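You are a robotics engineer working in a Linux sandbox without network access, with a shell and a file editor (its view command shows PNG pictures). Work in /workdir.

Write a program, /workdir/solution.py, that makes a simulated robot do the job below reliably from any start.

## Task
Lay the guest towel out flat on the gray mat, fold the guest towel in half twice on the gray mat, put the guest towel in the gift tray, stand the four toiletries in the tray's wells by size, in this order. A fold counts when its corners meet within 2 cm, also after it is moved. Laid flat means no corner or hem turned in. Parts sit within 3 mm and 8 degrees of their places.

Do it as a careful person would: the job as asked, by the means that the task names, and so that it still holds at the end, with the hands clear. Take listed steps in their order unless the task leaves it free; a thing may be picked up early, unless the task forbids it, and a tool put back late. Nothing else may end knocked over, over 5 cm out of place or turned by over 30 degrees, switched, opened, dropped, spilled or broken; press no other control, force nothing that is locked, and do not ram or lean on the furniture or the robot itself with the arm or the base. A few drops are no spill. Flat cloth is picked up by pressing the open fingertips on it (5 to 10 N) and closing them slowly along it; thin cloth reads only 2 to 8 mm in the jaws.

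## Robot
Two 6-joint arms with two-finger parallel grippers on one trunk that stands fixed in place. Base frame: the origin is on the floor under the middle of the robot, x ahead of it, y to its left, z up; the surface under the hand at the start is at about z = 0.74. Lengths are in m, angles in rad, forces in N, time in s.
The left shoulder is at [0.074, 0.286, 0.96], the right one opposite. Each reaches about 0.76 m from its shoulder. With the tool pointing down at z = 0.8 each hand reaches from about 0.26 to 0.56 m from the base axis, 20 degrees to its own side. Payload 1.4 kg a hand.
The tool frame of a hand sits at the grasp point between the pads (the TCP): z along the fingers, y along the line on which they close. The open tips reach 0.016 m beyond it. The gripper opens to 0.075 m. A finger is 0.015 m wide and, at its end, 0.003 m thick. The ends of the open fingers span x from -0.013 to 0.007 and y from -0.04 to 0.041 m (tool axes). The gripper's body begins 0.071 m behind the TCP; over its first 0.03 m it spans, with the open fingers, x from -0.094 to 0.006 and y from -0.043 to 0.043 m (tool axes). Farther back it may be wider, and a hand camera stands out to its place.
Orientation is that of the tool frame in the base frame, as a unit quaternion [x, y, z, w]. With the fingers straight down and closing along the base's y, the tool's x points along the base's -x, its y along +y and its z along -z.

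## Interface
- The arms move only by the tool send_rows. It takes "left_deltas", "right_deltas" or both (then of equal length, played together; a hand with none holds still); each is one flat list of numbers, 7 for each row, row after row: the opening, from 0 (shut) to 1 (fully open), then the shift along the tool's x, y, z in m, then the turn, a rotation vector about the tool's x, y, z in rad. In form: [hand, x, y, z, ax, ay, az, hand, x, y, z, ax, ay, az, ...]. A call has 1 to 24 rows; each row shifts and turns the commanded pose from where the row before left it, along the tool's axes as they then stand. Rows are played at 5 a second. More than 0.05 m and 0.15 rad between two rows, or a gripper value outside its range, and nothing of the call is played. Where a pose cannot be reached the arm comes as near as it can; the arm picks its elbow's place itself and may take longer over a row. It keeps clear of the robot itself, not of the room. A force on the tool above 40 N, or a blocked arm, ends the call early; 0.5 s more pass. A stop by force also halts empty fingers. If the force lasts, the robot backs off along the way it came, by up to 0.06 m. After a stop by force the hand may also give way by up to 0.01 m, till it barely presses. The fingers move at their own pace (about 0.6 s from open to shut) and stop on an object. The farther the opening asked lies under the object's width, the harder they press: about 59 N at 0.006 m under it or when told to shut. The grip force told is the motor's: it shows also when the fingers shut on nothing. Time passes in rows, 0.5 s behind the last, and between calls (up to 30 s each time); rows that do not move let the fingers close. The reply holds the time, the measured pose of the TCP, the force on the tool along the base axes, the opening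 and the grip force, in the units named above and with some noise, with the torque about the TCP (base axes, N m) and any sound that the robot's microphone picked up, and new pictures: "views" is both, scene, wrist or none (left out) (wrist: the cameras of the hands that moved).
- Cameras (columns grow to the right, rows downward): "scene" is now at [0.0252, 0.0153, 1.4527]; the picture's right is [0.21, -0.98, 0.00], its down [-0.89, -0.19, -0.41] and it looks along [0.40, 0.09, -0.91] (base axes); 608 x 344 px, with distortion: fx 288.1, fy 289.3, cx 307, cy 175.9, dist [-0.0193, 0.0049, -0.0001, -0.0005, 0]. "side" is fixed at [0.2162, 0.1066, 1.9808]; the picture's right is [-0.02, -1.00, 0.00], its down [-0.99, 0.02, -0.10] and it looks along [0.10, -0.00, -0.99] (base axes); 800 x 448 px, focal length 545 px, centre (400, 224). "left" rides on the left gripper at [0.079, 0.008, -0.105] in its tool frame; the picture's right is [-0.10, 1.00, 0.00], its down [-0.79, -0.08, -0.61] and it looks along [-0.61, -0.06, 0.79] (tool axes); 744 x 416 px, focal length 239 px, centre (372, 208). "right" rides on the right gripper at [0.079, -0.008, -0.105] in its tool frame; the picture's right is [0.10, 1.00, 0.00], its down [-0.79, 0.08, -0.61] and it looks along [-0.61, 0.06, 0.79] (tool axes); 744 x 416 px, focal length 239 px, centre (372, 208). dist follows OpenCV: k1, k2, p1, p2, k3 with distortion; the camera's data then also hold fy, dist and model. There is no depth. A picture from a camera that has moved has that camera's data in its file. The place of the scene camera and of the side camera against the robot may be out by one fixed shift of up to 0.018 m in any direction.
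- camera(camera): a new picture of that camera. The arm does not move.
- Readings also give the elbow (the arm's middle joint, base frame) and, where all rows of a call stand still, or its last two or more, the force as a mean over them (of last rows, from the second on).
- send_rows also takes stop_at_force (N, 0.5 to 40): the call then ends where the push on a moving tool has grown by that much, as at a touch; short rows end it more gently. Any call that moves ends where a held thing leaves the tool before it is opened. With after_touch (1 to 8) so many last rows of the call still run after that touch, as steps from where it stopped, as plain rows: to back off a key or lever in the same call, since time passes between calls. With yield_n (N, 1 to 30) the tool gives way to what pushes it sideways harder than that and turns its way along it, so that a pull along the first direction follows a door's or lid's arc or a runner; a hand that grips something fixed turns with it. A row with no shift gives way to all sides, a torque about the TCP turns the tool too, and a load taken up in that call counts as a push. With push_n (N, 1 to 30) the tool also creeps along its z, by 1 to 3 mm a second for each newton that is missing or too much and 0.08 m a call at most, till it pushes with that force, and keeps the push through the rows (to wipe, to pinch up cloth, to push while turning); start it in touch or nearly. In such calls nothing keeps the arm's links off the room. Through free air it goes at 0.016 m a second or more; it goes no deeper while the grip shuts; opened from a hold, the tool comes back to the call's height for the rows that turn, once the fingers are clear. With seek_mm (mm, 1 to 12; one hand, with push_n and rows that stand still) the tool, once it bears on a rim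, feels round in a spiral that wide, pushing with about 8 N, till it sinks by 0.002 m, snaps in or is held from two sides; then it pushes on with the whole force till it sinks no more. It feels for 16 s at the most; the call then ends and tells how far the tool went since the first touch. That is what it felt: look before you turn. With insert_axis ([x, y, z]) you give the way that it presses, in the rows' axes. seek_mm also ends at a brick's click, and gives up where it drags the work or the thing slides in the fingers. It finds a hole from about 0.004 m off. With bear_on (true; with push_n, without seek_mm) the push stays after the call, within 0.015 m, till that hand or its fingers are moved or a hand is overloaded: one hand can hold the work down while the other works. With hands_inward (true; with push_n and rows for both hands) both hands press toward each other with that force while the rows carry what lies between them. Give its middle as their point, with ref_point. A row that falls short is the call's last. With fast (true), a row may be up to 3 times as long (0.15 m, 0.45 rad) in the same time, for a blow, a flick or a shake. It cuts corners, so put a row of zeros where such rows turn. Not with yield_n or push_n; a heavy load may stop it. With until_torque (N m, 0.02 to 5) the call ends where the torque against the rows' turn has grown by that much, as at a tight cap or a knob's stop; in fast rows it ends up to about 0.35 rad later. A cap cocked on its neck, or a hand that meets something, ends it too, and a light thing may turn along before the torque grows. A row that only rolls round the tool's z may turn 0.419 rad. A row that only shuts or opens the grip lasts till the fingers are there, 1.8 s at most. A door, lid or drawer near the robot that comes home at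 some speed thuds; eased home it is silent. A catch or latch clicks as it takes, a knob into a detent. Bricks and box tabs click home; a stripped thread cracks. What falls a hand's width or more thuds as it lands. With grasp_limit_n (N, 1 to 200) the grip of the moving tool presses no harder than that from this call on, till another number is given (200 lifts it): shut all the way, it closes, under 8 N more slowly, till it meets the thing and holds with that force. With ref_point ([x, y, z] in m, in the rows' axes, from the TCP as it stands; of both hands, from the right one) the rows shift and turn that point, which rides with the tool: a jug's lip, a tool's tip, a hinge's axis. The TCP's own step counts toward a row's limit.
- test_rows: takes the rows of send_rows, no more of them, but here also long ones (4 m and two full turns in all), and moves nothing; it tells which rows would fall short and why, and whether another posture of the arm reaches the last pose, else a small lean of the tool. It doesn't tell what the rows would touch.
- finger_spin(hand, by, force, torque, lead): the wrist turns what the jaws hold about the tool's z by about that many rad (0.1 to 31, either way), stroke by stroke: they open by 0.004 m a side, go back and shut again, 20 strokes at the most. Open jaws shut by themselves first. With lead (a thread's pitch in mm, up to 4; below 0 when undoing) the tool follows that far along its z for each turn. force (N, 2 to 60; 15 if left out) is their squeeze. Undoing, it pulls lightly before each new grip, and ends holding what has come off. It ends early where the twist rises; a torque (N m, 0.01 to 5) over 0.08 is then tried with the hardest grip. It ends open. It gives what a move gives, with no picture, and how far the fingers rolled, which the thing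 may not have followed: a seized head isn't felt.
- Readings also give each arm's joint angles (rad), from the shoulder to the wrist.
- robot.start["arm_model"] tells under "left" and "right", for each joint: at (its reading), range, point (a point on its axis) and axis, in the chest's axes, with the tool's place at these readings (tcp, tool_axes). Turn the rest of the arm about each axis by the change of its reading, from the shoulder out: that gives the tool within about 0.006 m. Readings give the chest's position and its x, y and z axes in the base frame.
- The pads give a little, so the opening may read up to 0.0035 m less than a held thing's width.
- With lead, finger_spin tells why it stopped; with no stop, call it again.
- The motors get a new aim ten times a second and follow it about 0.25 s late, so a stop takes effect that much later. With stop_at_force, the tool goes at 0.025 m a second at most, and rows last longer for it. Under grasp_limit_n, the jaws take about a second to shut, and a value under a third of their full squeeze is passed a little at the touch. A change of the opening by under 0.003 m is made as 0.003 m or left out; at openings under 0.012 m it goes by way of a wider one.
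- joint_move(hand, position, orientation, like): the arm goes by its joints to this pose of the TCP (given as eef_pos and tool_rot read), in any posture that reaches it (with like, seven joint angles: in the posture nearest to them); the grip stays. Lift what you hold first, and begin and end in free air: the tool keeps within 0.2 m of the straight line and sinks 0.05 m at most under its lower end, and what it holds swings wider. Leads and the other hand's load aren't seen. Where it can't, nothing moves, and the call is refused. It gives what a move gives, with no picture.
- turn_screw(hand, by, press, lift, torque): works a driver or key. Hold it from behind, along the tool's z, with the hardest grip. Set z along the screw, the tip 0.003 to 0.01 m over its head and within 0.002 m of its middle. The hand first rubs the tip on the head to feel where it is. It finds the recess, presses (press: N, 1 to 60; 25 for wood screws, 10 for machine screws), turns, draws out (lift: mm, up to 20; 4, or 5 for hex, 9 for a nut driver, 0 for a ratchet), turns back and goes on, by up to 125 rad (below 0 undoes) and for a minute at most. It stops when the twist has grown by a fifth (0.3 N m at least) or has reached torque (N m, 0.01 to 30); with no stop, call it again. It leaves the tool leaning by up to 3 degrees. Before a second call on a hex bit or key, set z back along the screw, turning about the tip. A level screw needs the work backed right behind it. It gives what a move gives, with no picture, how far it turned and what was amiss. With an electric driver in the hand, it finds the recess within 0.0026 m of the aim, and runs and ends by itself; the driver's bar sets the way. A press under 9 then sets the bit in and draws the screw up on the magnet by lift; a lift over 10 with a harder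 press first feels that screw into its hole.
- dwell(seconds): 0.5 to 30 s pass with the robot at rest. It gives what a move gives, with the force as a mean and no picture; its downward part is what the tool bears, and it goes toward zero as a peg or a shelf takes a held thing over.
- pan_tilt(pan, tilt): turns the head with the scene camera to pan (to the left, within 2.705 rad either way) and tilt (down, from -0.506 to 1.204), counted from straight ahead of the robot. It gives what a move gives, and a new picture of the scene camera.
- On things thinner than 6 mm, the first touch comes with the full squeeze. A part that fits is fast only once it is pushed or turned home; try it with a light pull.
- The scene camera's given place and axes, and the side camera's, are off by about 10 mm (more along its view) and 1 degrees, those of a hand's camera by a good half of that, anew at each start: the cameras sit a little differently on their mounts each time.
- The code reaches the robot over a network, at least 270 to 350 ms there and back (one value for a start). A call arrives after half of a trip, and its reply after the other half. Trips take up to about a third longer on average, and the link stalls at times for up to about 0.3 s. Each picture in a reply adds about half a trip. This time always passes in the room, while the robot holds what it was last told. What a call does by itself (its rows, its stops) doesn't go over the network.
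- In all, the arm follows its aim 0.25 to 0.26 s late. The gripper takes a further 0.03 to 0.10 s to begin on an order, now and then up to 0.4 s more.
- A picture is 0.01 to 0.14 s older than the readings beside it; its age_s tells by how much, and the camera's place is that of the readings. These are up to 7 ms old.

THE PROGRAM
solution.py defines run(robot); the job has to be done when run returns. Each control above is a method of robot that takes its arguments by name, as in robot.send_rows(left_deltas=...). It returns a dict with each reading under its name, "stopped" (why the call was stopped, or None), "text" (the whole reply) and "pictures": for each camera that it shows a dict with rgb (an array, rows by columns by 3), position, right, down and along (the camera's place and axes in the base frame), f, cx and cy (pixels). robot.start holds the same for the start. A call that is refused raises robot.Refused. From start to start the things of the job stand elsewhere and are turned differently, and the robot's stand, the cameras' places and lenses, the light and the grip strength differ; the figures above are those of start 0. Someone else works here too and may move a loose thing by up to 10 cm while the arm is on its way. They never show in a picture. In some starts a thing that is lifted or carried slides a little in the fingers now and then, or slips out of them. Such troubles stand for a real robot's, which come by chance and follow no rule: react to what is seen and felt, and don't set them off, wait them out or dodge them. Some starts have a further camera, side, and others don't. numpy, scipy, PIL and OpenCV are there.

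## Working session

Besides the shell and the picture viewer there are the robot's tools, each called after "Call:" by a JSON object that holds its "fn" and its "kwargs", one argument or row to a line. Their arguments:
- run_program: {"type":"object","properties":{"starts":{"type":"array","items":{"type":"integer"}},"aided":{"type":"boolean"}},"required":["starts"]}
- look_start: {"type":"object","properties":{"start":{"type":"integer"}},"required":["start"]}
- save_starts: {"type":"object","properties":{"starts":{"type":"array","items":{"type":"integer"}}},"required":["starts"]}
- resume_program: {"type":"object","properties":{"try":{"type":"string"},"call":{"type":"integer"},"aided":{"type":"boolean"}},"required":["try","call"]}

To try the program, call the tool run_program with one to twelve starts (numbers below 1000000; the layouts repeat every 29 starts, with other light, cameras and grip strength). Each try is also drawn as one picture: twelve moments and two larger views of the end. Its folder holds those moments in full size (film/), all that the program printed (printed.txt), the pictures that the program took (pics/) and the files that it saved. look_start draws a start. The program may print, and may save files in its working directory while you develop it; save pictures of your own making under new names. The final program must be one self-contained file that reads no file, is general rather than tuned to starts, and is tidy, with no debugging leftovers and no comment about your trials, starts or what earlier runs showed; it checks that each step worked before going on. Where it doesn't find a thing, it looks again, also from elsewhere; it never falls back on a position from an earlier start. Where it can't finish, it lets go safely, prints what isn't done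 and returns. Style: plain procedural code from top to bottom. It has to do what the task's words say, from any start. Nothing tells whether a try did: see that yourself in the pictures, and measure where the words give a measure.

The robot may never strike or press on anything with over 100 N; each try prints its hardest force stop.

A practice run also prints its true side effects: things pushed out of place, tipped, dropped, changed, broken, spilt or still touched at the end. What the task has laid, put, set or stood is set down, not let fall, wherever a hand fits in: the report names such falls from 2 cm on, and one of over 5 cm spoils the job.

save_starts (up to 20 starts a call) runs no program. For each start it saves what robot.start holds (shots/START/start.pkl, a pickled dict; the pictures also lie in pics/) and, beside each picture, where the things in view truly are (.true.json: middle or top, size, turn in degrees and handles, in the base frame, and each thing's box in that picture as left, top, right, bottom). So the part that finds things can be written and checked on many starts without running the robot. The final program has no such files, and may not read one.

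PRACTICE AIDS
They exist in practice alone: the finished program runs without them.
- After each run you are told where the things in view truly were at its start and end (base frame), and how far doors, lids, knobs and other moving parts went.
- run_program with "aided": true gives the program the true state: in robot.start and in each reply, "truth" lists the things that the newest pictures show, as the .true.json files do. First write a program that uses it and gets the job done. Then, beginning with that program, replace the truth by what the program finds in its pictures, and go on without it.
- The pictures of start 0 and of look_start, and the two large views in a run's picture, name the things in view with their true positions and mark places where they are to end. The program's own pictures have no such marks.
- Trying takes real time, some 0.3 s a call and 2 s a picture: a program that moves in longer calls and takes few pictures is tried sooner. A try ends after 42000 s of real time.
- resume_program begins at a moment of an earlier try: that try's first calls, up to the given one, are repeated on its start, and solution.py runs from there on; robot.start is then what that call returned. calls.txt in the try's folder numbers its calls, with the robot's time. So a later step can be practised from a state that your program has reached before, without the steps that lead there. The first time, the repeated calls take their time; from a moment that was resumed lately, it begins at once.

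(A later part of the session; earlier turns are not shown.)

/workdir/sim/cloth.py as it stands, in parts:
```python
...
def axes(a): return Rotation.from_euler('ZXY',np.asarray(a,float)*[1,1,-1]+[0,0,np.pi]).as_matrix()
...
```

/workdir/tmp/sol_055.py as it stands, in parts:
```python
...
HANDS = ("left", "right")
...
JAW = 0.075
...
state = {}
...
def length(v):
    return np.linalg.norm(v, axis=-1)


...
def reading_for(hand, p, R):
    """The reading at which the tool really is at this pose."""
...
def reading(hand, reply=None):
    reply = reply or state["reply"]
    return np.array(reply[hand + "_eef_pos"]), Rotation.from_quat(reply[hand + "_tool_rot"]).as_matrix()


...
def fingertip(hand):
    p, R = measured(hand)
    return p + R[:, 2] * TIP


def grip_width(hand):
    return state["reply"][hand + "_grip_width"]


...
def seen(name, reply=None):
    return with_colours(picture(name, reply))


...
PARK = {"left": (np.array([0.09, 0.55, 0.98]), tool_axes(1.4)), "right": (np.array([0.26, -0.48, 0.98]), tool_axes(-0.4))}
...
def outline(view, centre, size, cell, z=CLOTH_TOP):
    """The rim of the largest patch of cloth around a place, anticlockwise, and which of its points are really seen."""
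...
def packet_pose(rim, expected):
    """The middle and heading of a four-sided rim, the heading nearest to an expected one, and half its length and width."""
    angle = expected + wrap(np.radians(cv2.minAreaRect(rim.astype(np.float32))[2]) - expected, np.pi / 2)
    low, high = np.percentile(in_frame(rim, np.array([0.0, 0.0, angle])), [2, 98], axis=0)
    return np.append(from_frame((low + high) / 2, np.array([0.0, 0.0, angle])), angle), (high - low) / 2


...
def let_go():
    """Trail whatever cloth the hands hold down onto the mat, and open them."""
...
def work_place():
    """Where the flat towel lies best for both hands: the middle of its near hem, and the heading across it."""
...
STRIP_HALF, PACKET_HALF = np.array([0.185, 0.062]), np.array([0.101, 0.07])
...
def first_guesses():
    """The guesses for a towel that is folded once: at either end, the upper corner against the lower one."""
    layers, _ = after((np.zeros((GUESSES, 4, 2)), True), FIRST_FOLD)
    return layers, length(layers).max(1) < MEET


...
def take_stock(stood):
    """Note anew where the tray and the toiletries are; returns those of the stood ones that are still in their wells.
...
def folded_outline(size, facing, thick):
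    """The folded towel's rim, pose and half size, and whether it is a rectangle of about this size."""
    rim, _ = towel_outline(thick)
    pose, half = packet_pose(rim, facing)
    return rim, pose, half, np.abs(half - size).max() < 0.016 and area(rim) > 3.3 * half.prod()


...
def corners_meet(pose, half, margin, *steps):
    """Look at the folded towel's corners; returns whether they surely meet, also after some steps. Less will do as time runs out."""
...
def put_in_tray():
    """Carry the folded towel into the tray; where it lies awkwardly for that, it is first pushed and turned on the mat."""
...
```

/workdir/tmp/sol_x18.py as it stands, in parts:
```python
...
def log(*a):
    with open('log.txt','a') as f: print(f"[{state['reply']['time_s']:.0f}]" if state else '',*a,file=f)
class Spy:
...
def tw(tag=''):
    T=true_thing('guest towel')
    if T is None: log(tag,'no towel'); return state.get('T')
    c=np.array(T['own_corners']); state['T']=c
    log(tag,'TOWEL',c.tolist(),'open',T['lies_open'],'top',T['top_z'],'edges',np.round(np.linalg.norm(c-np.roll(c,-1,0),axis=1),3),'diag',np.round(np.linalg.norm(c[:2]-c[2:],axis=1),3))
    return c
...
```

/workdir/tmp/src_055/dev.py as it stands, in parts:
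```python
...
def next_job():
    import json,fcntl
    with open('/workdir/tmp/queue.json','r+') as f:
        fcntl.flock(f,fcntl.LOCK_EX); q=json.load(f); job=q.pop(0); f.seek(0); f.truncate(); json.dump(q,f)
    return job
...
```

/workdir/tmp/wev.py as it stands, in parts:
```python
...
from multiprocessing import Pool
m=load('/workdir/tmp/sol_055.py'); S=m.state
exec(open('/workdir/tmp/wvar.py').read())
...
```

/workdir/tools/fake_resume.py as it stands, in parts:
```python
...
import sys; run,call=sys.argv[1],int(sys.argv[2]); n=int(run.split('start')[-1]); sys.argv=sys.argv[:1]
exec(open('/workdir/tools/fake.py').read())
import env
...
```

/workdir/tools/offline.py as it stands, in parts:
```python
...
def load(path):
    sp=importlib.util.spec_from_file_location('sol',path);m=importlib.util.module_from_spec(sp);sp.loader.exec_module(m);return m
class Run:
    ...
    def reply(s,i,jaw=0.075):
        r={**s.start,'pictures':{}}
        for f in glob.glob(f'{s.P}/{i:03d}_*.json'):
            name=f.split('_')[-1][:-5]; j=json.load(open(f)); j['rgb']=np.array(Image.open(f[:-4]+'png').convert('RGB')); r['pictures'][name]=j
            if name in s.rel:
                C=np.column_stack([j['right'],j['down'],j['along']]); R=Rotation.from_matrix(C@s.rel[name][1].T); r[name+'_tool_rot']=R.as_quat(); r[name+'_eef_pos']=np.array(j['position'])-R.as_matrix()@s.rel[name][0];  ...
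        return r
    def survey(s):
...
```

```bash
cd /workdir && sed -n 2370,2676p solution.py
```

```text
        p, R = air_step(hand, place, wish)[:2]
        around = p + points @ R.T + np.array([[0, 0, 0], [1, 1, 0], [1, -1, 0], [-1, 1, 0], [-1, -1, 0]])[:, None] * 0.004
        free = clearance(around + lifts[:, None, None, None] * UP, [name]).min((1, 2)) > 0.006
        needed.append(lifts[free.argmax() if free.any() else -1])
    places[:, 2] += ndimage.maximum_filter1d(needed, 5)
    path = [tip_step(start, state["aim"][hand][1], rows=2)] + [air_step(hand, place, wish) for place, wish in zip(places, angles)]
    return move({hand: path + [air_step(hand, tip, last, rows=2), step(rows=3)]}, 0.04, "wrist")


def well_in_view(hand, name):
    """Where the hand's newest picture shows the bottom of a toiletry's well, or None.

    The camera's error in height and tilt is fitted too. It is kept from a picture nearby, since a closer one shows less."""
    view = without_load(seen(hand))
    line = view["p"] + np.outer([0.0, 0.2], view["R"][:, 2])
    known = state["sighting"] is not None and length(line - state["sighting"][0]).max() < 0.06
    error, spread = (state["sighting"][1], [0.001, 0.003, 0.003]) if known else (np.zeros(3), [0.005, 0.012, 0.012])

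    def sight(x):
        return nudged(view, np.array([x[4], x[5], 0, 0, 0, -x[3]])), tray_edges(x[:3], view["p"])
    for guess in (lambda: state["tray"], lambda: find_tray(view)):
        pose = guess()
        if pose is not None:
            x, counts = fit_outlines([(sight, range(6))], np.append(pose, error), [0.015, 0.015, 0.05, *spread], (16, 11, 8, 5, 3, 2))
            if counts[0, 1] > max(0.6 * counts[0, 0], 30):
                note_tray(x[:3])
                fitted, state["sighting"] = sight(x)[0], (line, x[3:])
                return view["p"] + view["R"] @ fitted["R"].T @ (well(name) - fitted["p"])
    state["sighting"] = None
    return None


def set_upright(hand, name, held, spot=None):
    """Carry the held toiletry to its well, or to a bare spot, line it up by sight and press it down; returns whether it is down."""
    misses, pushes = 0, 0
    if not bring(hand, name, held, well(name) if spot is None else spot):
        return False
    for _ in range(4 * len(NUDGES)):
        held = in_hand(hand, name, held)
        bottom = held and (well_in_view(hand, name) if spot is None else spot)
        if bottom is None or pushes == len(NUDGES):
            return False
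        p, R = measured(hand)
        foot, tilt = p + R @ held[0], np.arccos(min((R @ held[1])[2, 2], 1))
        off = foot - bottom - at(from_frame(NUDGES[pushes], np.array([0, 0, heading(R[:, 0])])), STRIP_TOP - FLOOR + 0.006)
        slack = (0.001 if spot is None else 0.004) + 0.0004 * misses
        misses += 1
        if length(off[:2]) > 0.025 or tilt > 0.25:
            bring(hand, name, held, bottom)
        elif length(off[:2]) > slack or abs(off[2]) > slack + 0.003 or tilt > 0.035 + 0.004 * misses:
            correct({hand: standing_pose(hand, held, foot - off)}, "wrist", 1.0 if misses < 4 else 0.6)
        else:
            move({hand: [step(rows=12)]}, push_n=6.0, insert_axis=(-state["aim"][hand][1][2]).tolist())
            p, R = measured(hand)
            if spot is not None or (p + R @ held[0] - bottom)[2] < 0.005:
                return True
            p = state["aim"][hand][0]
            move({hand: [step(p + UP * 0.022, rows=2), step(p + UP * 0.012, rows=2), step(rows=3)]}, views="wrist")
            misses, pushes = 0, pushes + 1
    return False


def release(hand, name):
    """Open the hand a little, and draw it up."""
    p, jaw = state["aim"][hand][0], min(2 * TOILETRIES[name][0] + 0.014, JAW)
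    path = [step(jaw=jaw, rows=3), step(rows=2), step(p + UP * 0.02, rows=2), step(p + UP * 0.06), step(jaw=JAW, rows=3)]
    move({hand: path}, grasp_limit_n=200, views="wrist")


def in_well(hand, name):
    """Whether the hand's newest picture shows a toiletry upright and down in its well."""
    bottom = well_in_view(hand, name)
    if bottom is None:
        return False
    foot, _, agrees = fit_thing(seen(hand), name, bottom + UP * 0.003, np.eye(3), np.array([0.003, 0.003, 0.006, 0.01, 0.01]))
    least = 0.3 if shows(seen(hand), name, foot, np.eye(3)) else 0.45
    if agrees < least or length(foot[:2] - bottom[:2]) > 0.006 or foot[2] - bottom[2] > 0.008:
        return False
    note_thing(name, well(name), np.eye(3))
    return True


def stand_in_well(name):
    """One go at taking a toiletry to its well, or at standing it up if it lies; returns whether it is in its well."""
    plan = approach(name)
    if plan is None:
        return False
    hand, goal, grasp = plan
    if length(state["things"][name][0][:2] - well(name)[:2]) < 0.02 and in_well(hand, name):
        return True
    spot = goal if state["things"][name][1][2, 2] < 0.5 else None
    held = pick(hand, name, *grasp)
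    held = held and in_hand(hand, name, held)
    down = held and set_upright(hand, name, held, spot)
    if not down and grip_width(hand) > TOILETRIES[name][0]:
        held = held and in_hand(hand, name, held)
        if held:
            spot = min(free_spots(name), key=lambda spot: best_spin(hand, name, spot, np.eye(3), held_lean(held), 0.012)[1])
        if not held or not set_upright(hand, name, held, spot):
            move({hand: [step(rows=24)]}, push_n=3.0, insert_axis=(-state["aim"][hand][1][2]).tolist())
    release(hand, name)
    if down and spot is None and in_well(hand, name):
        return True
    close_look(hand, name)
    return False


def stand_toiletries():
    """Stand each toiletry in its well, the widest first; returns the names of those that aren't there in the end."""
    goes, stood = dict.fromkeys(TOILETRIES, 0), set()
    while True:
        stood = take_stock(stood)
        to_do = [name for name in TOILETRIES if name in state["things"] and name not in stood and goes[name] < 6]
        if not to_do:
            return [name for name in TOILETRIES if name not in stood]
        for name in to_do:
            goes[name] += 1
            if not stand_in_well(name):
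                break
            stood.add(name)


# ---------------------------------------------------------------- the job

def look_around():
    """Learn how the robot stands, and where mat, tray, board and toiletries are; returns whether the mat and the tray showed."""
    if not any(survey() and state["tray"] is not None for _ in range(3)):
        return False
    note_tray(state["tray"])
    for view in other_views():
        board = find_board(view, state["tray"])
        if board is not None:
            state["solids"]["board"] = board, BOARD_HALF, 0.0, BOARD_TOP
            break
    return True


def folded_outline(size, facing, thick):
    """The folded towel's rim, pose and half size, and whether it is a rectangle of about this size."""
    rim, _ = towel_outline(thick)
    pose, half = packet_pose(rim, facing)
    return rim, pose, half, np.abs(half - size).max() < 0.016 and area(rim) > 3.3 * half.prod()


def lie_together(stack):
    """Whether the corners that a look has shown lie together; a top layer that isn't smooth may hide more."""
    return stack is not None and stack[1] > 0.8 and widest(stack[0]) < MEET - 0.001


def corners_meet(pose, half, margin, *steps):
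    """Look at the folded towel's corners; returns whether they surely meet, also after some steps. Less will do as time runs out."""
    stack = peek_at_stack(from_frame(half, pose), ray(pose[2] + np.array([0, np.pi / 2])), ground(pose[:2]) + 0.018)
    covered = state.pop("covered", None)
    if not lie_together(stack):
        return False
    if covered is not None:
        note_overlap(in_frame(from_frame(half + stack[0][0], pose), np.append(covered, pose[2])))
    note_look(stack[0], [0, 1, 2, 3])
    return chance(*steps) + margin > 0.9 - 0.4 * spent() ** 2


def packet_home():
    """The pose at which the left hand opens the folded towel best."""
    place = state["place"]
    return np.append(from_frame([0.085, max(0.29 - place[1], -0.07)], place), place[2] - np.pi / 2)


def push_packet(pose, goal):
    """Push the folded towel to a pose; it lags a little behind the turning fingers."""
    if slide(pose[:2], goal[:2] - pose[:2], 1.05 * (wrap(goal[2] - pose[2] + 0.6) - 0.6)):
        state["open"] = goal[2]
    note_step(TURNING)


def fold_once(lies):
    """Lay the towel flat and fold it in half. Like the steps that follow, this returns how the towel then lies."""
    take_stock(set())
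    state["place"] = work_place()
    rim = lay_flat(lies)
    return "anyhow" if rim is None else "halved" if first_fold(rim) else "unhandy"


def fold_again():
    """Push the strip to where the left hand folds it best, check its corners, and fold it a second time."""
    place = state["place"]
    for pushed in (False, True):
        rim, _, _, regular = folded_outline(STRIP_HALF, place[2] - np.pi / 2, 0.008)
        near_left, near_right, far_right, far_left = corners = corners_of(rim)
        state["corners"] = far_left
        if not regular:
            return "askew"
        spare = MAT[1] - 0.012 - in_frame(corners, state["mat"])[:, 1].max()
        leftward = np.clip(max(0.2 - far_right[1], 0.06 - room_around(corners).min()), 0, 0.12)
        shift = from_frame([np.clip(-in_frame(near_left, place)[0], -0.04, 0.03), min(leftward, spare)], place) - place[:2]
        if pushed or length(shift) < 0.025:
            break
        slide((near_left + far_left) / 2 + unit(far_right - far_left) * 0.06, shift)
    along = unit(far_right - far_left)
    state.update(open=heading(along), guesses=first_guesses(), covered=None)
    for near, far, outward, layers in ((near_right, far_right, along, [0, 1]), (near_left, far_left, -along, [3, 2])):
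        axes = np.array([left_of(along), outward])
        stack = peek_at_stack(far, axes, MAT_TOP + 0.009)
        if spent() < 0.75 and (length(far - near) > 0.134 or stack is not None and not lie_together(stack)):
            return "askew"
        if stack is not None:
            note_look(stack[0][:, ::-1], layers)
        if stack is not None and far is far_right:
            state["covered"] = far + stack[0][0] @ axes
    note_step(SECOND_FOLD)
    return "folded" if second_fold(rim) else "halved"


def check_fold():
    """See whether the corners meet on the mat so well that they are likely to stay together on the way to the tray."""
    _, pose, half, regular = folded_outline(PACKET_HALF, state["open"], 0.016)
    state["corners"] = from_frame(half, pose)
    if not regular:
        return "halved"
    return "ready" if corners_meet(pose, half, 0.17, CARRYING) or spent() > 0.75 else "askew"


def put_in_tray():
    """Carry the folded towel into the tray; where it lies awkwardly for that, it is first pushed and turned on the mat."""
    take_stock(set())
    for pushed in (False, True):
        rim, pose, half, regular = folded_outline(PACKET_HALF, state["open"], 0.016)
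        if not regular:
            return "anyhow"
        options = landings(half, tray_poses(half), FLOOR)
        cost, hand, grip, end = plan_carry(pose, half, options)
        goal, better = (pose, cost) if pushed or cost < options[0][0] + 0.8 else handy_pose(pose, half, options)
        if better > cost - 0.4:
            break
        push_packet(pose, goal)
    if cost > 16 or not take({hand: grip}, rim, 10):
        note_step(JOSTLING)
        return "folded"
    note_step(CARRYING)
    return "in the tray" if carry_packet(hand, grip, end) else "anyhow"


def check_in_tray():
    """See whether the towel lies within the tray's compartment with its corners together; if they aren't, take it out again."""
    for pushed in (False, True):
        rim, pose, half, regular = folded_outline(PACKET_HALF, state["open"], 0.016)
        if not regular or ground(pose[:2]) < FLOOR:
            return "anyhow"
        local = in_frame(rim, state["tray"]) - COMPARTMENT
        low, high = np.percentile(local, [2, 98], axis=0)
        out = np.maximum(high, -low) > COMPARTMENT_HALF + 0.004
        if pushed or not out.any():
            break
        slide(pose[:2], from_frame(-out.astype(float) * (low + high) / 2, state["tray"]) - state["tray"][:2])
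        note_step(JOSTLING)
    if state["whole"] and area(rim) > 3.57 * half.prod() and corners_meet(pose, half, 0.0):
        return "done"
    if spent() > 0.75:
        return "uneven"
    goals = [packet_home() + change for change in ([0, 0, 0], [0.04, 0, -np.pi / 2], [0.04, -0.06, -np.pi / 2])]
    goals = [goal for goal in goals if room_around(goal[:2]) > 0.11] or goals[:1]
    cost, hand, grip, end = plan_carry(pose, half, landings(half, goals, MAT_TOP))
    state["corners"] = from_frame(half, end["pose"])
    state["whole"] = False
    if cost < 16 and not take({hand: grip}, rim, 10):
        return "in the tray"
    return "askew" if cost < 16 and carry_packet(hand, grip, end) else "anyhow"


def fold_towel():
    """Work the towel from step to step, going back where one hasn't worked; returns how it lies in the end."""
    steps = {"halved": fold_again, "folded": check_fold, "ready": put_in_tray, "in the tray": check_in_tray}
    lies, passed = "heaped", []
    while lies not in ("done", "uneven") and spent() < 1:
        if lies in steps and passed.count(lies) < 3:
            passed.append(lies)
            lies = steps[lies]()
        else:
            lies, passed = fold_once("askew" if lies in steps else lies), []
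        print(f"At {state['reply']['time_s']:.0f} s the towel is: {lies}")
        let_go()
    return lies


def do_job():
    """Do the steps in their order; returns what isn't done."""
    if not look_around():
        return "the mat or the tray wasn't found, so nothing is done"
    state["berth"] = 0.015
    lies = fold_towel()
    if lies not in ("done", "uneven"):
        return "the towel isn't folded and in the tray, and the toiletries aren't in their wells"
    state["berth"], state["solids"]["towel"] = 0.0, None
    note_tray(state["tray"])
    undone = [f"the {name} isn't in its well" for name in stand_toiletries()]
    return ", ".join(["the folded towel's corners don't meet"] * (lies == "uneven") + undone)


def run(robot):
    begin(robot)
    try:
        undone = do_job()
    except (robot.Refused, LookupError) as trouble:
        undone = f"the job was given up ({trouble})"
    let_go()
    park(HANDS)
    print("Not done: " + undone if undone else "Done.")
```

```bash
cd /workdir && cat src/dev.py | cut -c1-260 && cat tools/offline.py && sed -n 295,335p runs/055_start10156/calls.txt | cut -c1-220 && cat runs/055_start10156/printed.txt | head -30
```

```text
# ---- DEV
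import os, pickle, time as _time
np.set_printoptions(precision=4,suppress=True,linewidth=200)
def startno(): return int(os.getcwd().split('start')[-1].split('_')[0])
def log(*a):
    with open('log.txt','a') as f: print(f"[{state['reply']['time_s']:.0f}]" if state else '',*a,file=f)
class Spy:
    def __init__(s,robot):
        os.makedirs('pics',exist_ok=True); s.r=robot; s.start=robot.start; s.Refused=robot.Refused; s.seen=set(os.listdir('pics')); s.n=0; s.t0=_time.time(); s.truth=robot.start.get('truth'); s.known={}; s.note(s.truth)
        s.rec('start',{},robot.start,sorted(f for f in s.seen if f.endswith('png')))
    def note(s,t):
        for th in (t if isinstance(t,list) else t['things']) if t else []:
            if 'centre' in th: s.known[th['name']]=th
    def rec(s,name,kw,r,files):
        d={k:v for k,v in r.items() if k!='pictures'}
        d['pictures']={c:{k:v for k,v in p.items() if k!='rgb'} for c,p in (r.get('pictures') or {}).items()}
        with open('trace.pkl','ab') as f: pickle.dump(dict(n=s.n,call=name,kw=kw,reply=d,files=files,real=_time.time()-s.t0,aim=dict(state.get('aim',{})),mount=dict(state.get('mount',{})),st={k:state.get(k) for k in ('error','head','cast','mat','mount','tray',
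    def __getattr__(s,name):
        fn=getattr(s.r,name)
        def call(**kw):
            r=fn(**kw); s.n+=1
            now=set(os.listdir('pics')); files=sorted(f for f in now-s.seen if f.endswith('png')); s.seen=now
            s.rec(name,kw,r,files)
            if r.get('truth'): s.truth=r['truth']; s.note(s.truth)
            hs=[h for h in HANDS if h+'_deltas' in kw]
            with open('log.txt','a') as f:
                print(f"  #{s.n} t={r.get('time_s')} real={_time.time()-s.t0:.0f} {name}",{k:(len(v)//7 if 'deltas' in k else v) for k,v in kw.items()},
                  *[f"{h[0]} {r[h+'_eef_pos']} F{r[h+'_ft_force']} w{r[h+'_grip_width']} g{r[h+'_finger_force']}" for h in hs if h+'_eef_pos' in r],(r.get('stopped') or '')[:90],['NOTE '+l[:170] for l in r['text'].split('\n') if 'out of reach' in l or 'leant' 
            return r
        return call
def true_thing(name): return state['robot'].known.get(name)
def tw(tag=''):
    T=true_thing('guest towel')
    if T is None: log(tag,'no towel'); return state.get('T')
    c=np.array(T['own_corners']); state['T']=c
    log(tag,'TOWEL',c.tolist(),'open',T['lies_open'],'top',T['top_z'],'edges',np.round(np.linalg.norm(c-np.roll(c,-1,0),axis=1),3),'diag',np.round(np.linalg.norm(c[:2]-c[2:],axis=1),3))
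    return c
def truth_solids():
    t,b=true_thing('gift tray'),true_thing('black prep board')
    if t: state['tray']=np.array([*t['centre'][:2],np.radians(t['yaw'])]); state['solids'].update(tray_solids(state['tray']))
    state['solids']['board']=(np.array([*b['centre'][:2],np.radians(b['yaw']+90)]) if b else state['mat']+[-0.01,-0.28,0],BOARD_HALF,0,BOARD_TOP)
    for k in ['hand cream pot','bath salts tube','rose oil vial','balm stick']:
        t=true_thing(k)
        if t: state['solids'][k]=(np.array([*t['centre'][:2],0]),np.zeros(2),max(t['size'][:2])/2,t['foot_top_z'][1])
def next_job():
    import json,fcntl
    with open('/workdir/tmp/queue.json','r+') as f:
        fcntl.flock(f,fcntl.LOCK_EX); q=json.load(f); job=q.pop(0); f.seek(0); f.truncate(); json.dump(q,f)
    return job
def restore(run):
    t=state['reply']['time_s']; tr=[]
    with open(f'/workdir/runs/{run}/trace.pkl','rb') as f:
        while True:
            try: tr.append(pickle.load(f))
            except EOFError: break
    k=min(range(len(tr)-1),key=lambda k:abs((tr[k]['reply'].get('time_s') or -9)-t))
    state.update({a:b for a,b in tr[k+1]['st'].items() if b is not None}); state['aim']=tr[k+1]['aim']
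    state['sent']={h:reading_for(h,*state['aim'][h]) for h in HANDS}
    state['jaw']={h:(0.0 if grip_width(h)<0.015 else min(grip_width(h),JAW)) for h in HANDS}
    for e in tr[:k+1]: state['robot'].note(e['reply'].get('truth'))
    log('restored',run,tr[k]['n'],t,tr[k]['reply']['time_s'])
def play(legs,**k):
    return move({h:[l[h] for l in legs] for h in legs[0]},**k)
NAMES={'pot':'hand cream pot','tube':'bath salts tube','vial':'rose oil vial','balm':'balm stick'}
def off_truth(name,foot,axes):
    t=true_thing(NAMES[name])
    return 'no truth' if t is None else f"off {np.round((foot+axes[:,2]*TOILETRIES[name][4]/2-t['centre'])*1000,1)} tilt {np.degrees(np.arccos(min(axes[2,2],1))):.0f}/{t['tilt']}"
def truth_in_well(name):
    t,y=true_thing(NAMES[name]),true_thing('gift tray')
    if t is None or y is None: return 'no truth'
    return f"TRUE {np.round((t['centre'][:2]-from_frame([WELL_LINE,WELLS[name][0]],np.array([*y['centre'][:2],np.radians(y['yaw'])])))*1000,1)} z {t['foot_top_z'][0]} tilt {t['tilt']}"
def true_pair(a,b):
    if state.get('T') is None: return '??'
    return ''.join('ABCD'[d.argmin()] if d.min()<0.02 else '-' for d in [length(state['T'][:,:2]-p) for p in (a,b)])
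def dev_late(): return state['reply']['time_s']>state.get('late',1e9)
# rebuild the program's state from the pictures of an unaided run
import sys,json,pickle,glob,os,importlib.util,numpy as np
from PIL import Image
from scipy.spatial.transform import Rotation
np.set_printoptions(precision=4,suppress=True,linewidth=200)
def load(path):
    sp=importlib.util.spec_from_file_location('sol',path);m=importlib.util.module_from_spec(sp);sp.loader.exec_module(m);return m
class Run:
    def __init__(s,m,run):
        s.m=m; s.P=f'/workdir/runs/{run}/pics'; n=int(run.split('start')[-1]); s.start=pickle.load(open(f'/workdir/shots/{n}/start.pkl','rb'))
        s.rel={}
        for h in m.HANDS:
            c=s.start['pictures'][h]; p,R=m.reading(h,s.start); C=np.column_stack([c['right'],c['down'],c['along']]); s.rel[h]=R.T@(np.array(c['position'])-p),R.T@C
        s.Refused=Exception
    def reply(s,i,jaw=0.075):
        r={**s.start,'pictures':{}}
        for f in glob.glob(f'{s.P}/{i:03d}_*.json'):
            name=f.split('_')[-1][:-5]; j=json.load(open(f)); j['rgb']=np.array(Image.open(f[:-4]+'png').convert('RGB')); r['pictures'][name]=j
            if name in s.rel:
                C=np.column_stack([j['right'],j['down'],j['along']]); R=Rotation.from_matrix(C@s.rel[name][1].T); r[name+'_tool_rot']=R.as_quat(); r[name+'_eef_pos']=np.array(j['position'])-R.as_matrix()@s.rel[name][0]; r[name+'_grip_width']=jaw
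        return r
    def survey(s):
        m=s.m; m.begin(s)
        ids=sorted(int(os.path.basename(f)[:3]) for f in glob.glob(s.P+'/???_left.png'))[1:5]
        sc=[i for i in sorted(int(os.path.basename(f)[:3]) for f in glob.glob(s.P+'/???_scene.png')) if i>ids[-1]][0]
        replies=[s.reply(i) for i in ids]; scene=m.seen('scene',s.reply(sc)); views=[scene]
        for h in m.HANDS:
            lightest=np.max([r['pictures'][h]['rgb'] for r in replies],0)
            m.state['mount'][h]=m.mount_error({**m.picture(h,replies[0]),'rgb':lightest}); views+=[m.seen(h,r) for r in replies]
        ok=m.calibrate(views,m.find_mat(scene)); m.note_tray(m.state['tray'])
        b=m.find_board(m.seen('scene',s.reply(sc)),m.state['tray'])
        if b is not None: m.state['solids']['board']=b,m.BOARD_HALF,0.0,m.BOARD_TOP
        return ok
295 726.7 s send_rows
296 728.3 s send_rows
297 732.6 s send_rows
298 734.6 s send_rows
299 736.4 s send_rows
300 738.1 s send_rows
301 740.5 s send_rows
302 743.1 s send_rows
303 746.4 s send_rows
304 749.4 s send_rows
305 749.8 s camera
306 753.5 s send_rows
307 756.8 s send_rows
308 757.1 s camera
309 757.7 s camera
310 761.5 s send_rows
311 763.2 s send_rows
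312 765.6 s send_rows
313 768.0 s send_rows
314 771.1 s send_rows
315 775.2 s send_rows
316 777.4 s send_rows
317 780.6 s send_rows
318 786.0 s send_rows
319 786.3 s camera
320 788.1 s send_rows
321 791.2 s send_rows
322 793.6 s send_rows
323 796.1 s send_rows
324 799.3 s send_rows
325 803.4 s send_rows
326 803.7 s camera
327 808.0 s send_rows
328 811.9 s send_rows
329 812.3 s camera
330 816.1 s send_rows
331 819.9 s send_rows
332 823.4 s send_rows
333 826.0 s send_rows
334 828.1 s send_rows
335 831.0 s send_rows
At 207 s the towel is: halved
At 233 s the towel is: askew
At 683 s the towel is: halved
At 746 s the towel is: folded
At 754 s the towel is: ready
At 799 s the towel is: in the tray
At 808 s the towel is: done
Done.
```

```bash
cd /workdir && grep -n "DEV_\|tw(" src/h_cloth.py src/i_fold.py src/l_main.py | cut -c1-200; cat tools/build.sh; cat src/x22.py; sed -n 1130,1300p solution.py
```

```text
src/h_cloth.py:133:            move({hand: [step(jaw=0.0, rows=3), step(rows=3)]}, views=DEV_VIEWS, grasp_limit_n=squeeze)
src/h_cloth.py:230:    move({hand: [step(p - UP * drop, rows=3), step(loose, jaw=jaw, rows=3), step(rows=2)]}, views=DEV_VIEWS)
src/h_cloth.py:231:    tw("opened")
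src/h_cloth.py:542:    if not carry(lifts, 0.035, DEV_SCENE):
src/h_cloth.py:555:    tw("hung1")
src/h_cloth.py:578:        tw("look")
src/i_fold.py:19:    tw("hover")
src/i_fold.py:41:    tw("hover")
src/i_fold.py:126:    tw("held2")
src/i_fold.py:227:    tw("nipped")
src/i_fold.py:244:    if not carry({hand: track[:1] * 4}, 0.03, DEV_BOTH):
src/i_fold.py:246:    tw("over4")
src/l_main.py:101:    tw("fold2")
src/l_main.py:115:        if pushed: tw("after slide")
src/l_main.py:136:        tw("after nudge" if pushed else "after tray")
#!/bin/bash
cd /workdir; cat $(for n in "$@"; do echo src/$n.py; done) > solution.py; python -m py_compile solution.py && wc -l solution.py

DEV_VIEWS,DEV_SCENE,DEV_BOTH=None,None,None
END=1900
def now(): return state['reply']['time_s']
def fake(): return 'fake' in os.getcwd()
def spent(): return 1.01*(now()>END)
def dev_strip(): tw('fold1')
def dev_stack(found,corner,axes,cost): tw('peek'); log('stack',None if found is None else (np.round(corner+found[0]@axes,4).tolist(),round(float(found[1]),2)),axes.tolist(),round(cost,2))
real_look_around,job=look_around,run
def look_around():
    if fake(): survey(); truth_solids(); return True
    ok=real_look_around(); log('survey',ok,state.get('mat'),state.get('tray'),true_thing('gift tray'),state['solids'].get('board')); state['late']=END+150
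    return ok
if 'fake' in os.getcwd():
    def take_stock(s): return s
def run(robot):
    try: job(Spy(robot))
    except Exception:
        import traceback; log('ERROR',traceback.format_exc()); print(traceback.format_exc()[-300:])
if fake(): FOUR_LAYERS=0.001
if fake():
    real_meet=corners_meet
    def corners_meet(*a): real_meet(*a); return True
else:
    real_meet=corners_meet
    def corners_meet(pose,half,margin,*a): return real_meet(pose,half,margin*2.2,*a)


def fit_turn(hand, grip):
    """Choose the yaw, tilt and lean that reach and room allow for a grip; returns their cost."""
    def lack_of(turns):
        lack = 0.0
        for jaw in (grip["jaw"], 0.004 + grip["rise"]):
            tip, angles = clamp_pose(grip, jaw, *turns.T)
            axes = grip_axes(angles)
            pressed = tip - axes[..., 2] * TIP - UP * 0.006
            lack = lack + shortfall(hand, tip, axes, jaw) + np.maximum(0.5 - reach_margin(hand, pressed, axes) / 0.09, 0)
        return lack
    allowed = ((TURNS[:, 2] == 0) | (grip["kind"] == "landing")) & (np.abs(TURNS[:, 1]) < (0.31 if grip["layers"] > 2 else 1))
    changes = TURNS[allowed] * [grip["play"], 1, 1] - [0, grip["tilt"], 0]
    options = changes + [grip["yaw"], grip["tilt"], 0]
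    grip["turn"], cost = cheapest(options, length(changes * [2, 1, 0.8]), lack_of)
    return cost


def holding(hand, least=0.0008):
    return state["jaw"][hand] == 0 and grip_width(hand) > least


def press(hand, force, rows, highest):
    """Let the fingertips sink till they bear on what is under them, which is hardly higher than this."""
    down = {"insert_axis": (-state["aim"][hand][1][2]).tolist()} if abs(aimed_angles(hand)[2]) > 0.15 else {}
    for _ in range(3):
        move({hand: [step(rows=rows)]}, push_n=force, **down)
        if fingertip(hand)[2] < highest:
            break
    for _ in range(4):
        if state["reply"][hand + "_ft_force"][2] < 5:
            move({hand: [step(state["aim"][hand][0] - UP * 0.003), step(rows=2)]})


def lift_off(hand):
    move({hand: [step(state["aim"][hand][0] + UP * 0.02, rows=2), air_step(hand, aimed_tip(hand) + UP * 0.07, aimed_angles(hand), rows=2)]})


def slide(spot, shift, spin=0.0):
    """Press on the cloth with the open fingertips and push it along, turning it about them; returns whether they got there."""
    options, level = [], ground(spot) + 0.004
    for hand in HANDS:
        wish = np.array([(bearing(hand, spot) + bearing(hand, spot + shift) - spin) / 2, 0.0, 0.0])
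        angles, cost = eased(hand, at(spot, level), wish, JAW)
        last, more = eased(hand, at(spot + shift, level), angles + [spin, 0, 0], JAW)
        options.append((cost + more + 3 * (abs(angles[1]) + abs(last[1])) + length(spot - arm_base(hand)), hand, angles, last))
    cost, hand, angles, last = min(options, key=lambda option: option[0])
    park([other for other in HANDS if other != hand])
    if cost > 16 or not travel({hand: (at(spot, level + 0.055), angles)}, JAW):
        return False
    move({hand: [tip_step(at(spot, level + 0.03), grip_axes(angles), rows=3)]})
    press(hand, 6.5, 12, level + 0.018)
    legs = [tip_step(aimed_tip(hand) + at(shift, 0.0) * part, grip_axes(angles + (last - angles) * part)) for part in (0.5, 1.0)]
    there = move({hand: legs + [step(rows=2)]}, 0.012, push_n=6.5)
    lift_off(hand)
    return there


def take(grips, rim, squeeze=200):
    """Grip the cloth where it lies as the rim tells, scooping deeper with each try; returns whether the hands hold it."""
    park([h for h in HANDS if h not in grips and not holding(h)])
    for least in (0.0022, 0.0016, 0.0012):
        if max(fit_turn(h, grip) for h, grip in grips.items()) > 14:
            return False
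        poses = {h: clamp_pose(grip, grip["jaw"], *grip["turn"]) for h, grip in grips.items()}
        if not travel({h: (tip + UP * 0.06, angles) for h, (tip, angles) in poses.items()}, JAW, "wrist"):
            return False
        shifts, over, closing = {}, {}, {}
        for hand, grip in grips.items():
            stack = grip["floor"] + grip["rise"] - ground(grip["spot"])
            shifts[hand] = drift(seen(hand), rim, grip["spot"], 0.06 + 4 * stack, grip["floor"] + grip["rise"])
            if shifts[hand] is None or fit_turn(hand, {**grip, "spot": grip["spot"] + shifts[hand]}) > 16:
                return False
            over[hand] = clamp_step(grip, grip["jaw"], at(shifts[hand], 0.007 + 0.65 * stack), 3)
        if not move({h: [leg] for h, leg in over.items()}):
            return False
        settle({h: leg[:2] for h, leg in over.items()}, 0.002, 2)
        for hand, grip in grips.items():
            level = grip["floor"] + grip["rise"]
            press(hand, 6.5, 8 + int((level - ground(grip["spot"])) / 0.004), level + 0.02)
            tip, angles = poses[hand]
            out = tip[:2] - arm_base(hand)
            ease = 0.001 - 0.002 * ramp(length(out), 0.22, 0.32) + 0.0015 * (state["reply"][hand + "_ft_force"][2] > 18)
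            sunk = aimed_tip(hand) - tip + at(-0.008 * ray(angles[0]) * np.sin(angles[2]), ease)
            give = UP * 0.0025 * (grip["layers"] > 2 and length(out) < 0.38) * np.sin(angles[0] - heading(out)) ** 2
            closing[hand] = [clamp_step(grip, jaw, sunk + give * ramp(-jaw, -0.05, -0.024))
                             for jaw in np.arange(grip["jaw"], 0.0085 + grip["rise"], -0.004)]
            closing[hand] += [clamp_step(grip, 0.0, sunk + give + UP * 0.0003 * k) for k in range(4)]
        if grip["kind"] == "nip":
            move({hand: [step(jaw=0.026, rows=8)]}, push_n=8.0, grasp_limit_n=200)
            move({hand: [step(jaw=0.0, rows=3), step(rows=3)]}, grasp_limit_n=squeeze)
        else:
            for part, limit in ((slice(-4), 200), (slice(-4, None), squeeze)):
                move({h: legs[part] for h, legs in closing.items()}, grasp_limit_n=limit)
                if grip["layers"] > 2 and "force" in (state["reply"]["stopped"] or ""):
                    if grip_width(hand) < 0.034:
                        break
                    lift_off(hand)
                    return False
        for hand, grip in grips.items():
            if state["jaw"][hand] > 0 or state["reply"][hand + "_finger_force"] < min(25, 0.6 * squeeze):
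                move({hand: [step(jaw=0.0), step(rows=2)]}, grasp_limit_n=squeeze)
            if holding(hand, least):
                grip["spot"] = grip["spot"] + shifts[hand]
            else:
                move({hand: [step(jaw=grip["jaw"], rows=4)]})
                grip["rise"] += 0.0018
        grips = {h: grip for h, grip in grips.items() if not holding(h)}
        if not grips:
            return True
    return False


def carry(tracks, speed=0.035, views=None):
    """Lead gripping hands along their tracks (fingertip place and wished angles); returns whether they still hold."""
    paths, before = {h: [] for h in tracks}, {h: (aimed_tip(h), aimed_angles(h)) for h in tracks}
    for stops in zip(*tracks.values()):
        after = {h: (tip, unwound(h, tip, wish)) for h, (tip, wish) in zip(tracks, stops)}
        count = 1 + int(max(length(after[h][0] - before[h][0]) for h in tracks) / (2.01 * speed + 0.02))
        for hand in tracks:
            paths[hand] += [air_step(hand, *(a + (b - a) * k / count for a, b in zip(before[hand], after[hand])))
                            for k in range(1, count + 1)]
        before = after
    return move(paths, speed, views) and all(holding(h) for h in tracks)


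def hover(grip, back, height, cant):
    """A track's stop over a grip's place, so far toward the cloth's body, with the fingers leaning that way."""
    yaw, tilt, lean = grip["turn"]
    return at(grip["spot"] + grip["inward"] * back, grip["floor"] + height), (yaw, grip["side"] * (cant - 1.5 * lean), tilt)


def laying(grip, hang, drag):
    """The track that brushes hanging cloth down, so that it lies flat behind its edge when that has come to a grip's place."""
    stops = [(hang + drag + 0.01, hang + 0.04, 0.15), (hang + drag - 0.025, hang, 0.25),
             (hang + drag - 0.08, hang - 0.045, 0.3), (0.025, 0.028 + grip["rise"], 0.3)]
    return [hover(grip, *stop) for stop in stops]


def steady_tilt(hand, grip, track_of):
    """Give a grip the tilt that also serves the track that goes with it; returns what the two cost."""
    fit_turn(hand, grip)
    grip["tilt"] = grip["turn"][1]
    for tip, (yaw, cant, _) in track_of(grip):
        grip["tilt"] = eased(hand, tip, (yaw, cant, grip["tilt"]), 0.008)[0][2]
    cost = fit_turn(hand, grip)
    return cost + 0.5 * abs(grip["turn"][1]) + max(eased(hand, tip, wish, 0.008)[1] for tip, wish in track_of(grip))


def poise(grips, height=0.012):
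    """Bring the held edges to rest so high over their places, in the posture in which they are set down."""
    over = {h: clamp_step(grip, 0.0, UP * height, 2) for h, grip in grips.items()}
    move({h: [leg] for h, leg in over.items()})
    settle({h: leg[:2] for h, leg in over.items()})


def set_down(grips, height=0.012, brush=0.0):
    """From their poise: pin the held edges, let them unroll, brush over them so far, and lift the hands off."""
    paths = {}
    for hand, grip in grips.items():
        (aim_p, aim_R), (p, R, _, _) = state["aim"][hand], clamp_step(grip, 0.0, UP * height)
        off, twist = aim_p - p + UP * (0.001 * max(state["reply"][hand + "_ft_force"][2] - 18, 0) - 0.002), aim_R @ R.T
        legs = [clamp_step(grip, 0.0, off, 4)]
        legs += [clamp_step(grip, jaw, off) for jaw in np.linspace(0.008 + grip["rise"], grip["jaw"], 8)]
        legs += [clamp_step(grip, grip["jaw"], off + UP * z, 2) for z in (0.0, 0.024)]
        tip, angles = clamp_pose(grip, grip["jaw"], *grip["turn"])
        tip = tip + off - at(grip["inward"] * brush, 0.0)
        paths[hand] = [step(p, twist @ R, jaw, rows) for p, R, jaw, rows in legs]
        paths[hand] += [air_step(hand, tip + UP * z, angles, grip["jaw"], rows)
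                        for z, rows in ((0.024, 1 + int(brush / 0.01)), (0.04, 2), (0.07, 2))]
```

```bash
cd /workdir && cat > src/x24.py <<'EOF'

DEV_VIEWS,DEV_SCENE,DEV_BOTH=None,None,None
def now(): return state['reply']['time_s']
def spent(): return 0.0
def dev_strip(): tw('fold1')
def dev_stack(found,corner,axes,cost): tw('peek'); log('stack',None if found is None else (np.round(corner+found[0]@axes,4).tolist(),round(float(found[1]),2)),axes.tolist(),round(cost,2))
real_move=move
def move(paths,speed=0.045,views=None,**o):
    r=real_move(paths,speed,'both' if P.get('watch') else views,**o)
    if P.get('watch'):
        c=tw('mv')
        if c is not None: log('   rel',np.round((c-c[0])*1000).tolist(),{h:(np.round(fingertip(h),3).tolist(),grip_width(h)) for h in paths})
    return r
P={}
def run(robot):
    import sys; sys.path.insert(0,'/workdir/tools'); import offline
    try:
        job=next_job(); print(job)
        class M: pass
        m=M(); m.__dict__.update(globals())
        old=offline.Run(m,job['run']); ok=old.survey()
        robot=Spy(robot); state.update(robot=robot,reply=robot.start); log(job,ok)
        state['aim']={h:PARK[h] for h in HANDS}; state['sent']={h:reading_for(h,*PARK[h]) for h in HANDS}; state['jaw']={h:JAW for h in HANDS}
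        log([ (h,length(state['sent'][h][0]-reading(h)[0])) for h in HANDS])
        state.update(berth=0.015,guesses=first_guesses()); take_stock(set())
        state.update(place=work_place(),open=job['open'])
        exec(job.get('code',''),globals()); P.update(job.get('P',{}))
        tw('fold2')
        lies=put_in_tray(); log('STATE',lies); P['watch']=False; let_go()
        if lies=='in the tray':
            rim,pose,half,regular=folded_outline(PACKET_HALF,state['open'],0.016); tw('after tray'); log(pose,half,state['whole'])
            log('meet',corners_meet(pose,half,0.0))
    except SystemExit: pass
    except Exception:
        import traceback; log('ERROR',traceback.format_exc()); print(traceback.format_exc()[-400:])
EOF
tools/build.sh a_base b_move c_see d_survey e_tray f_hand g_towel h_cloth i_fold i_meet j_things k_wells l_main dev x24
cat > tmp/o24.py <<'EOF'
import sys; sys.path.insert(0,'/workdir/tools')
from offline import *
m=load('/workdir/tmp/sol_055.py'); r=Run(m,'055_start10156'); print(r.survey())
v=m.seen('scene',r.reply(350)); rim,sh=m.outline(v,m.state['mat'][:2],0.6,0.002,m.MAT_TOP+0.016)
print(m.packet_pose(rim,-np.pi/2), m.state['tray'])
EOF
python tmp/o24.py; ls runs/055_start10156/pics | grep png | sed -n '/^34[0-9]\|^35[0-9]\|^36[0-9]/p' | tr '\n' ' '; cat tools/fake_resume.py | head -30; grep -n "def let_go" -A25 src/*.py | cut -c1-200 | head -50
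```

```text
2850 solution.py
True
(array([ 0.3638,  0.2891, -1.4601]), array([0.0939, 0.0706])) [ 0.5025 -0.062   4.7099]
342_left.png 346_scene.png 347_left.png 349_scene.png 350_scene.png 351_left.png 360_scene.png 367_scene.png 368_left.png # smoke test of a resumed experiment: fake_resume.py run call
import sys; run,call=sys.argv[1],int(sys.argv[2]); n=int(run.split('start')[-1]); sys.argv=sys.argv[:1]
exec(open('/workdir/tools/fake.py').read())
import env
d=f'/workdir/tmp/fake_start{n}'; os.system(f'rm -rf {d}; mkdir -p {d}/pics; cp /workdir/tmp/queue.json /workdir/tmp/queue.bak'); os.chdir(d)
sp=importlib.util.spec_from_file_location('sol','/workdir/solution.py');m=importlib.util.module_from_spec(sp);sp.loader.exec_module(m)
f=Fake(n,m); tr=env.trace(run); e=[e for e in tr if e['n']==call][0]; truth=[x['reply']['truth'] for x in tr if x['n']<=call+1 and env.things(x['reply']).get('guest towel')][-1]
f.r={**f.r,**e['reply'],'pictures':{}}; f.start={**f.start,**f.r,'pictures':f.start['pictures']}
c=np.array(env.things({'truth':truth})['guest towel']['own_corners']); f.towel=lambda:(c[:,:2],c[:,:2])
try: m.run(f); print('ok sim',f.r['time_s']-e['reply']['time_s'],'calls',f.k)
finally: os.system('cp /workdir/tmp/queue.bak /workdir/tmp/queue.json')
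src/h_cloth.py:242:def let_go():
src/h_cloth.py-243-    """Trail whatever cloth the hands hold down onto the mat, and open them."""
src/h_cloth.py-244-    held = [h for h in HANDS if holding(h) and aimed_tip(h)[2] > 0.82]
src/h_cloth.py-245-    open_hands([h for h in HANDS if h not in held])
src/h_cloth.py-246-    if held:
src/h_cloth.py-247-        park([h for h in HANDS if h not in held])
src/h_cloth.py-248-        first = {"left": 0.15 if len(held) > 1 else -0.03, "right": -0.15 if len(held) > 1 else -0.08}
src/h_cloth.py-249-        carry({h: [(at(from_frame(stop, state["place"]), z), aimed_angles(h) * [1, 0, 0])
src/h_cloth.py-250-                   for stop, z in (([0.14, first[h]], 0.95), ([0.02, SIDE[h] * 0.15], 0.77))] for h in held})
src/h_cloth.py-251-        open_hands(held)
src/h_cloth.py-252-
src/h_cloth.py-253-
src/h_cloth.py-254-# ---------------------------------------------------------------- laying the towel flat
src/h_cloth.py-255-
src/h_cloth.py-256-def room_around(points):
src/h_cloth.py-257-    """How far these places on the mat are from all that stands on it."""
src/h_cloth.py-258-    return np.min([box_distance(in_frame(points, pose), half) - rounding for pose, half, rounding, _ in state["solids"].values()], 0)
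src/h_cloth.py-259-
src/h_cloth.py-260-
src/h_cloth.py-261-def stays_up(rim, shifts):
src/h_cloth.py-262-    """Whether the towel's middle keeps clear of the mat's near edge, where the table ends, if all of it is shifted so far."""
src/h_cloth.py-263-    return in_frame(rim.mean(0) + shifts, state["mat"])[..., 0] > 0.05 - MAT[0]
src/h_cloth.py-264-
src/h_cloth.py-265-
src/h_cloth.py-266-def work_place():
src/h_cloth.py-267-    """Where the flat towel lies best for both hands: the middle of its near hem, and the heading across it."""
```

```bash
cd /workdir && echo '[{"run":"055_start10156","open":-1.46,"P":{"watch":true}}]' > tmp/queue.json
```

```text
(no output)
```

Call:
{"fn": "resume_program", "kwargs": {
  "try": "055_start10156",
  "call": 307,
  "aided": true
}}

```text
start 10156: the program ran to its end; ended at 816 s after 21 calls; force stops 0; side effects: none; picture: runs/058_start10156/film.png
truly, at the start (base frame, m): guest towel middle [0.493, 0.432, 0.761], its own corners [[0.453, 0.538, 0.743], [0.425, 0.382, 0.743], [0.394, 0.329, 0.743], [0.507, 0.526, 0.787]], 31% lying open; gray mat top [0.471, 0.24, 0.74], turned -90.0 degrees; gift tray top [0.501, -0.024, 0.755], turned -90.0 degrees; gift tray middle [0.501, -0.06, 0.762], turned -90.0 degrees; hand cream pot middle [0.333, -0.042, 0.774], turned -90.0 degrees; rose oil vial middle [0.327, -0.19, 0.785], turned 85.0 degrees; bath salts tube middle [0.333, 0.038, 0.779], turned -90.0 degrees; balm stick middle [0.333, -0.11, 0.783], turned -90.0 degrees; black prep board middle [0.461, -0.06, 0.745], turned -90.0 degrees
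truly, at the end (base frame, m): guest towel middle [0.516, -0.025, 0.769], its own corners [[0.427, -0.071, 0.758], [0.42, -0.081, 0.762], [0.42, -0.079, 0.768], [0.424, -0.078, 0.777]], 25% lying open; gray mat top [0.471, 0.24, 0.74], turned -90.0 degrees; gift tray top [0.501, -0.024, 0.755], turned -90.0 degrees; gift tray middle [0.501, -0.06, 0.762], turned -90.0 degrees; hand cream pot middle [0.333, -0.042, 0.774], turned -90.0 degrees; rose oil vial middle [0.327, -0.19, 0.785], turned 85.0 degrees; bath salts tube middle [0.333, 0.038, 0.779], turned -90.0 degrees; balm stick middle [0.333, -0.11, 0.783], turned -90.0 degrees; black prep board middle [0.461, -0.06, 0.745], turned -90.0 degrees
{'run': '055_start10156', 'open': -1.46, 'P': {'watch': True}}
```

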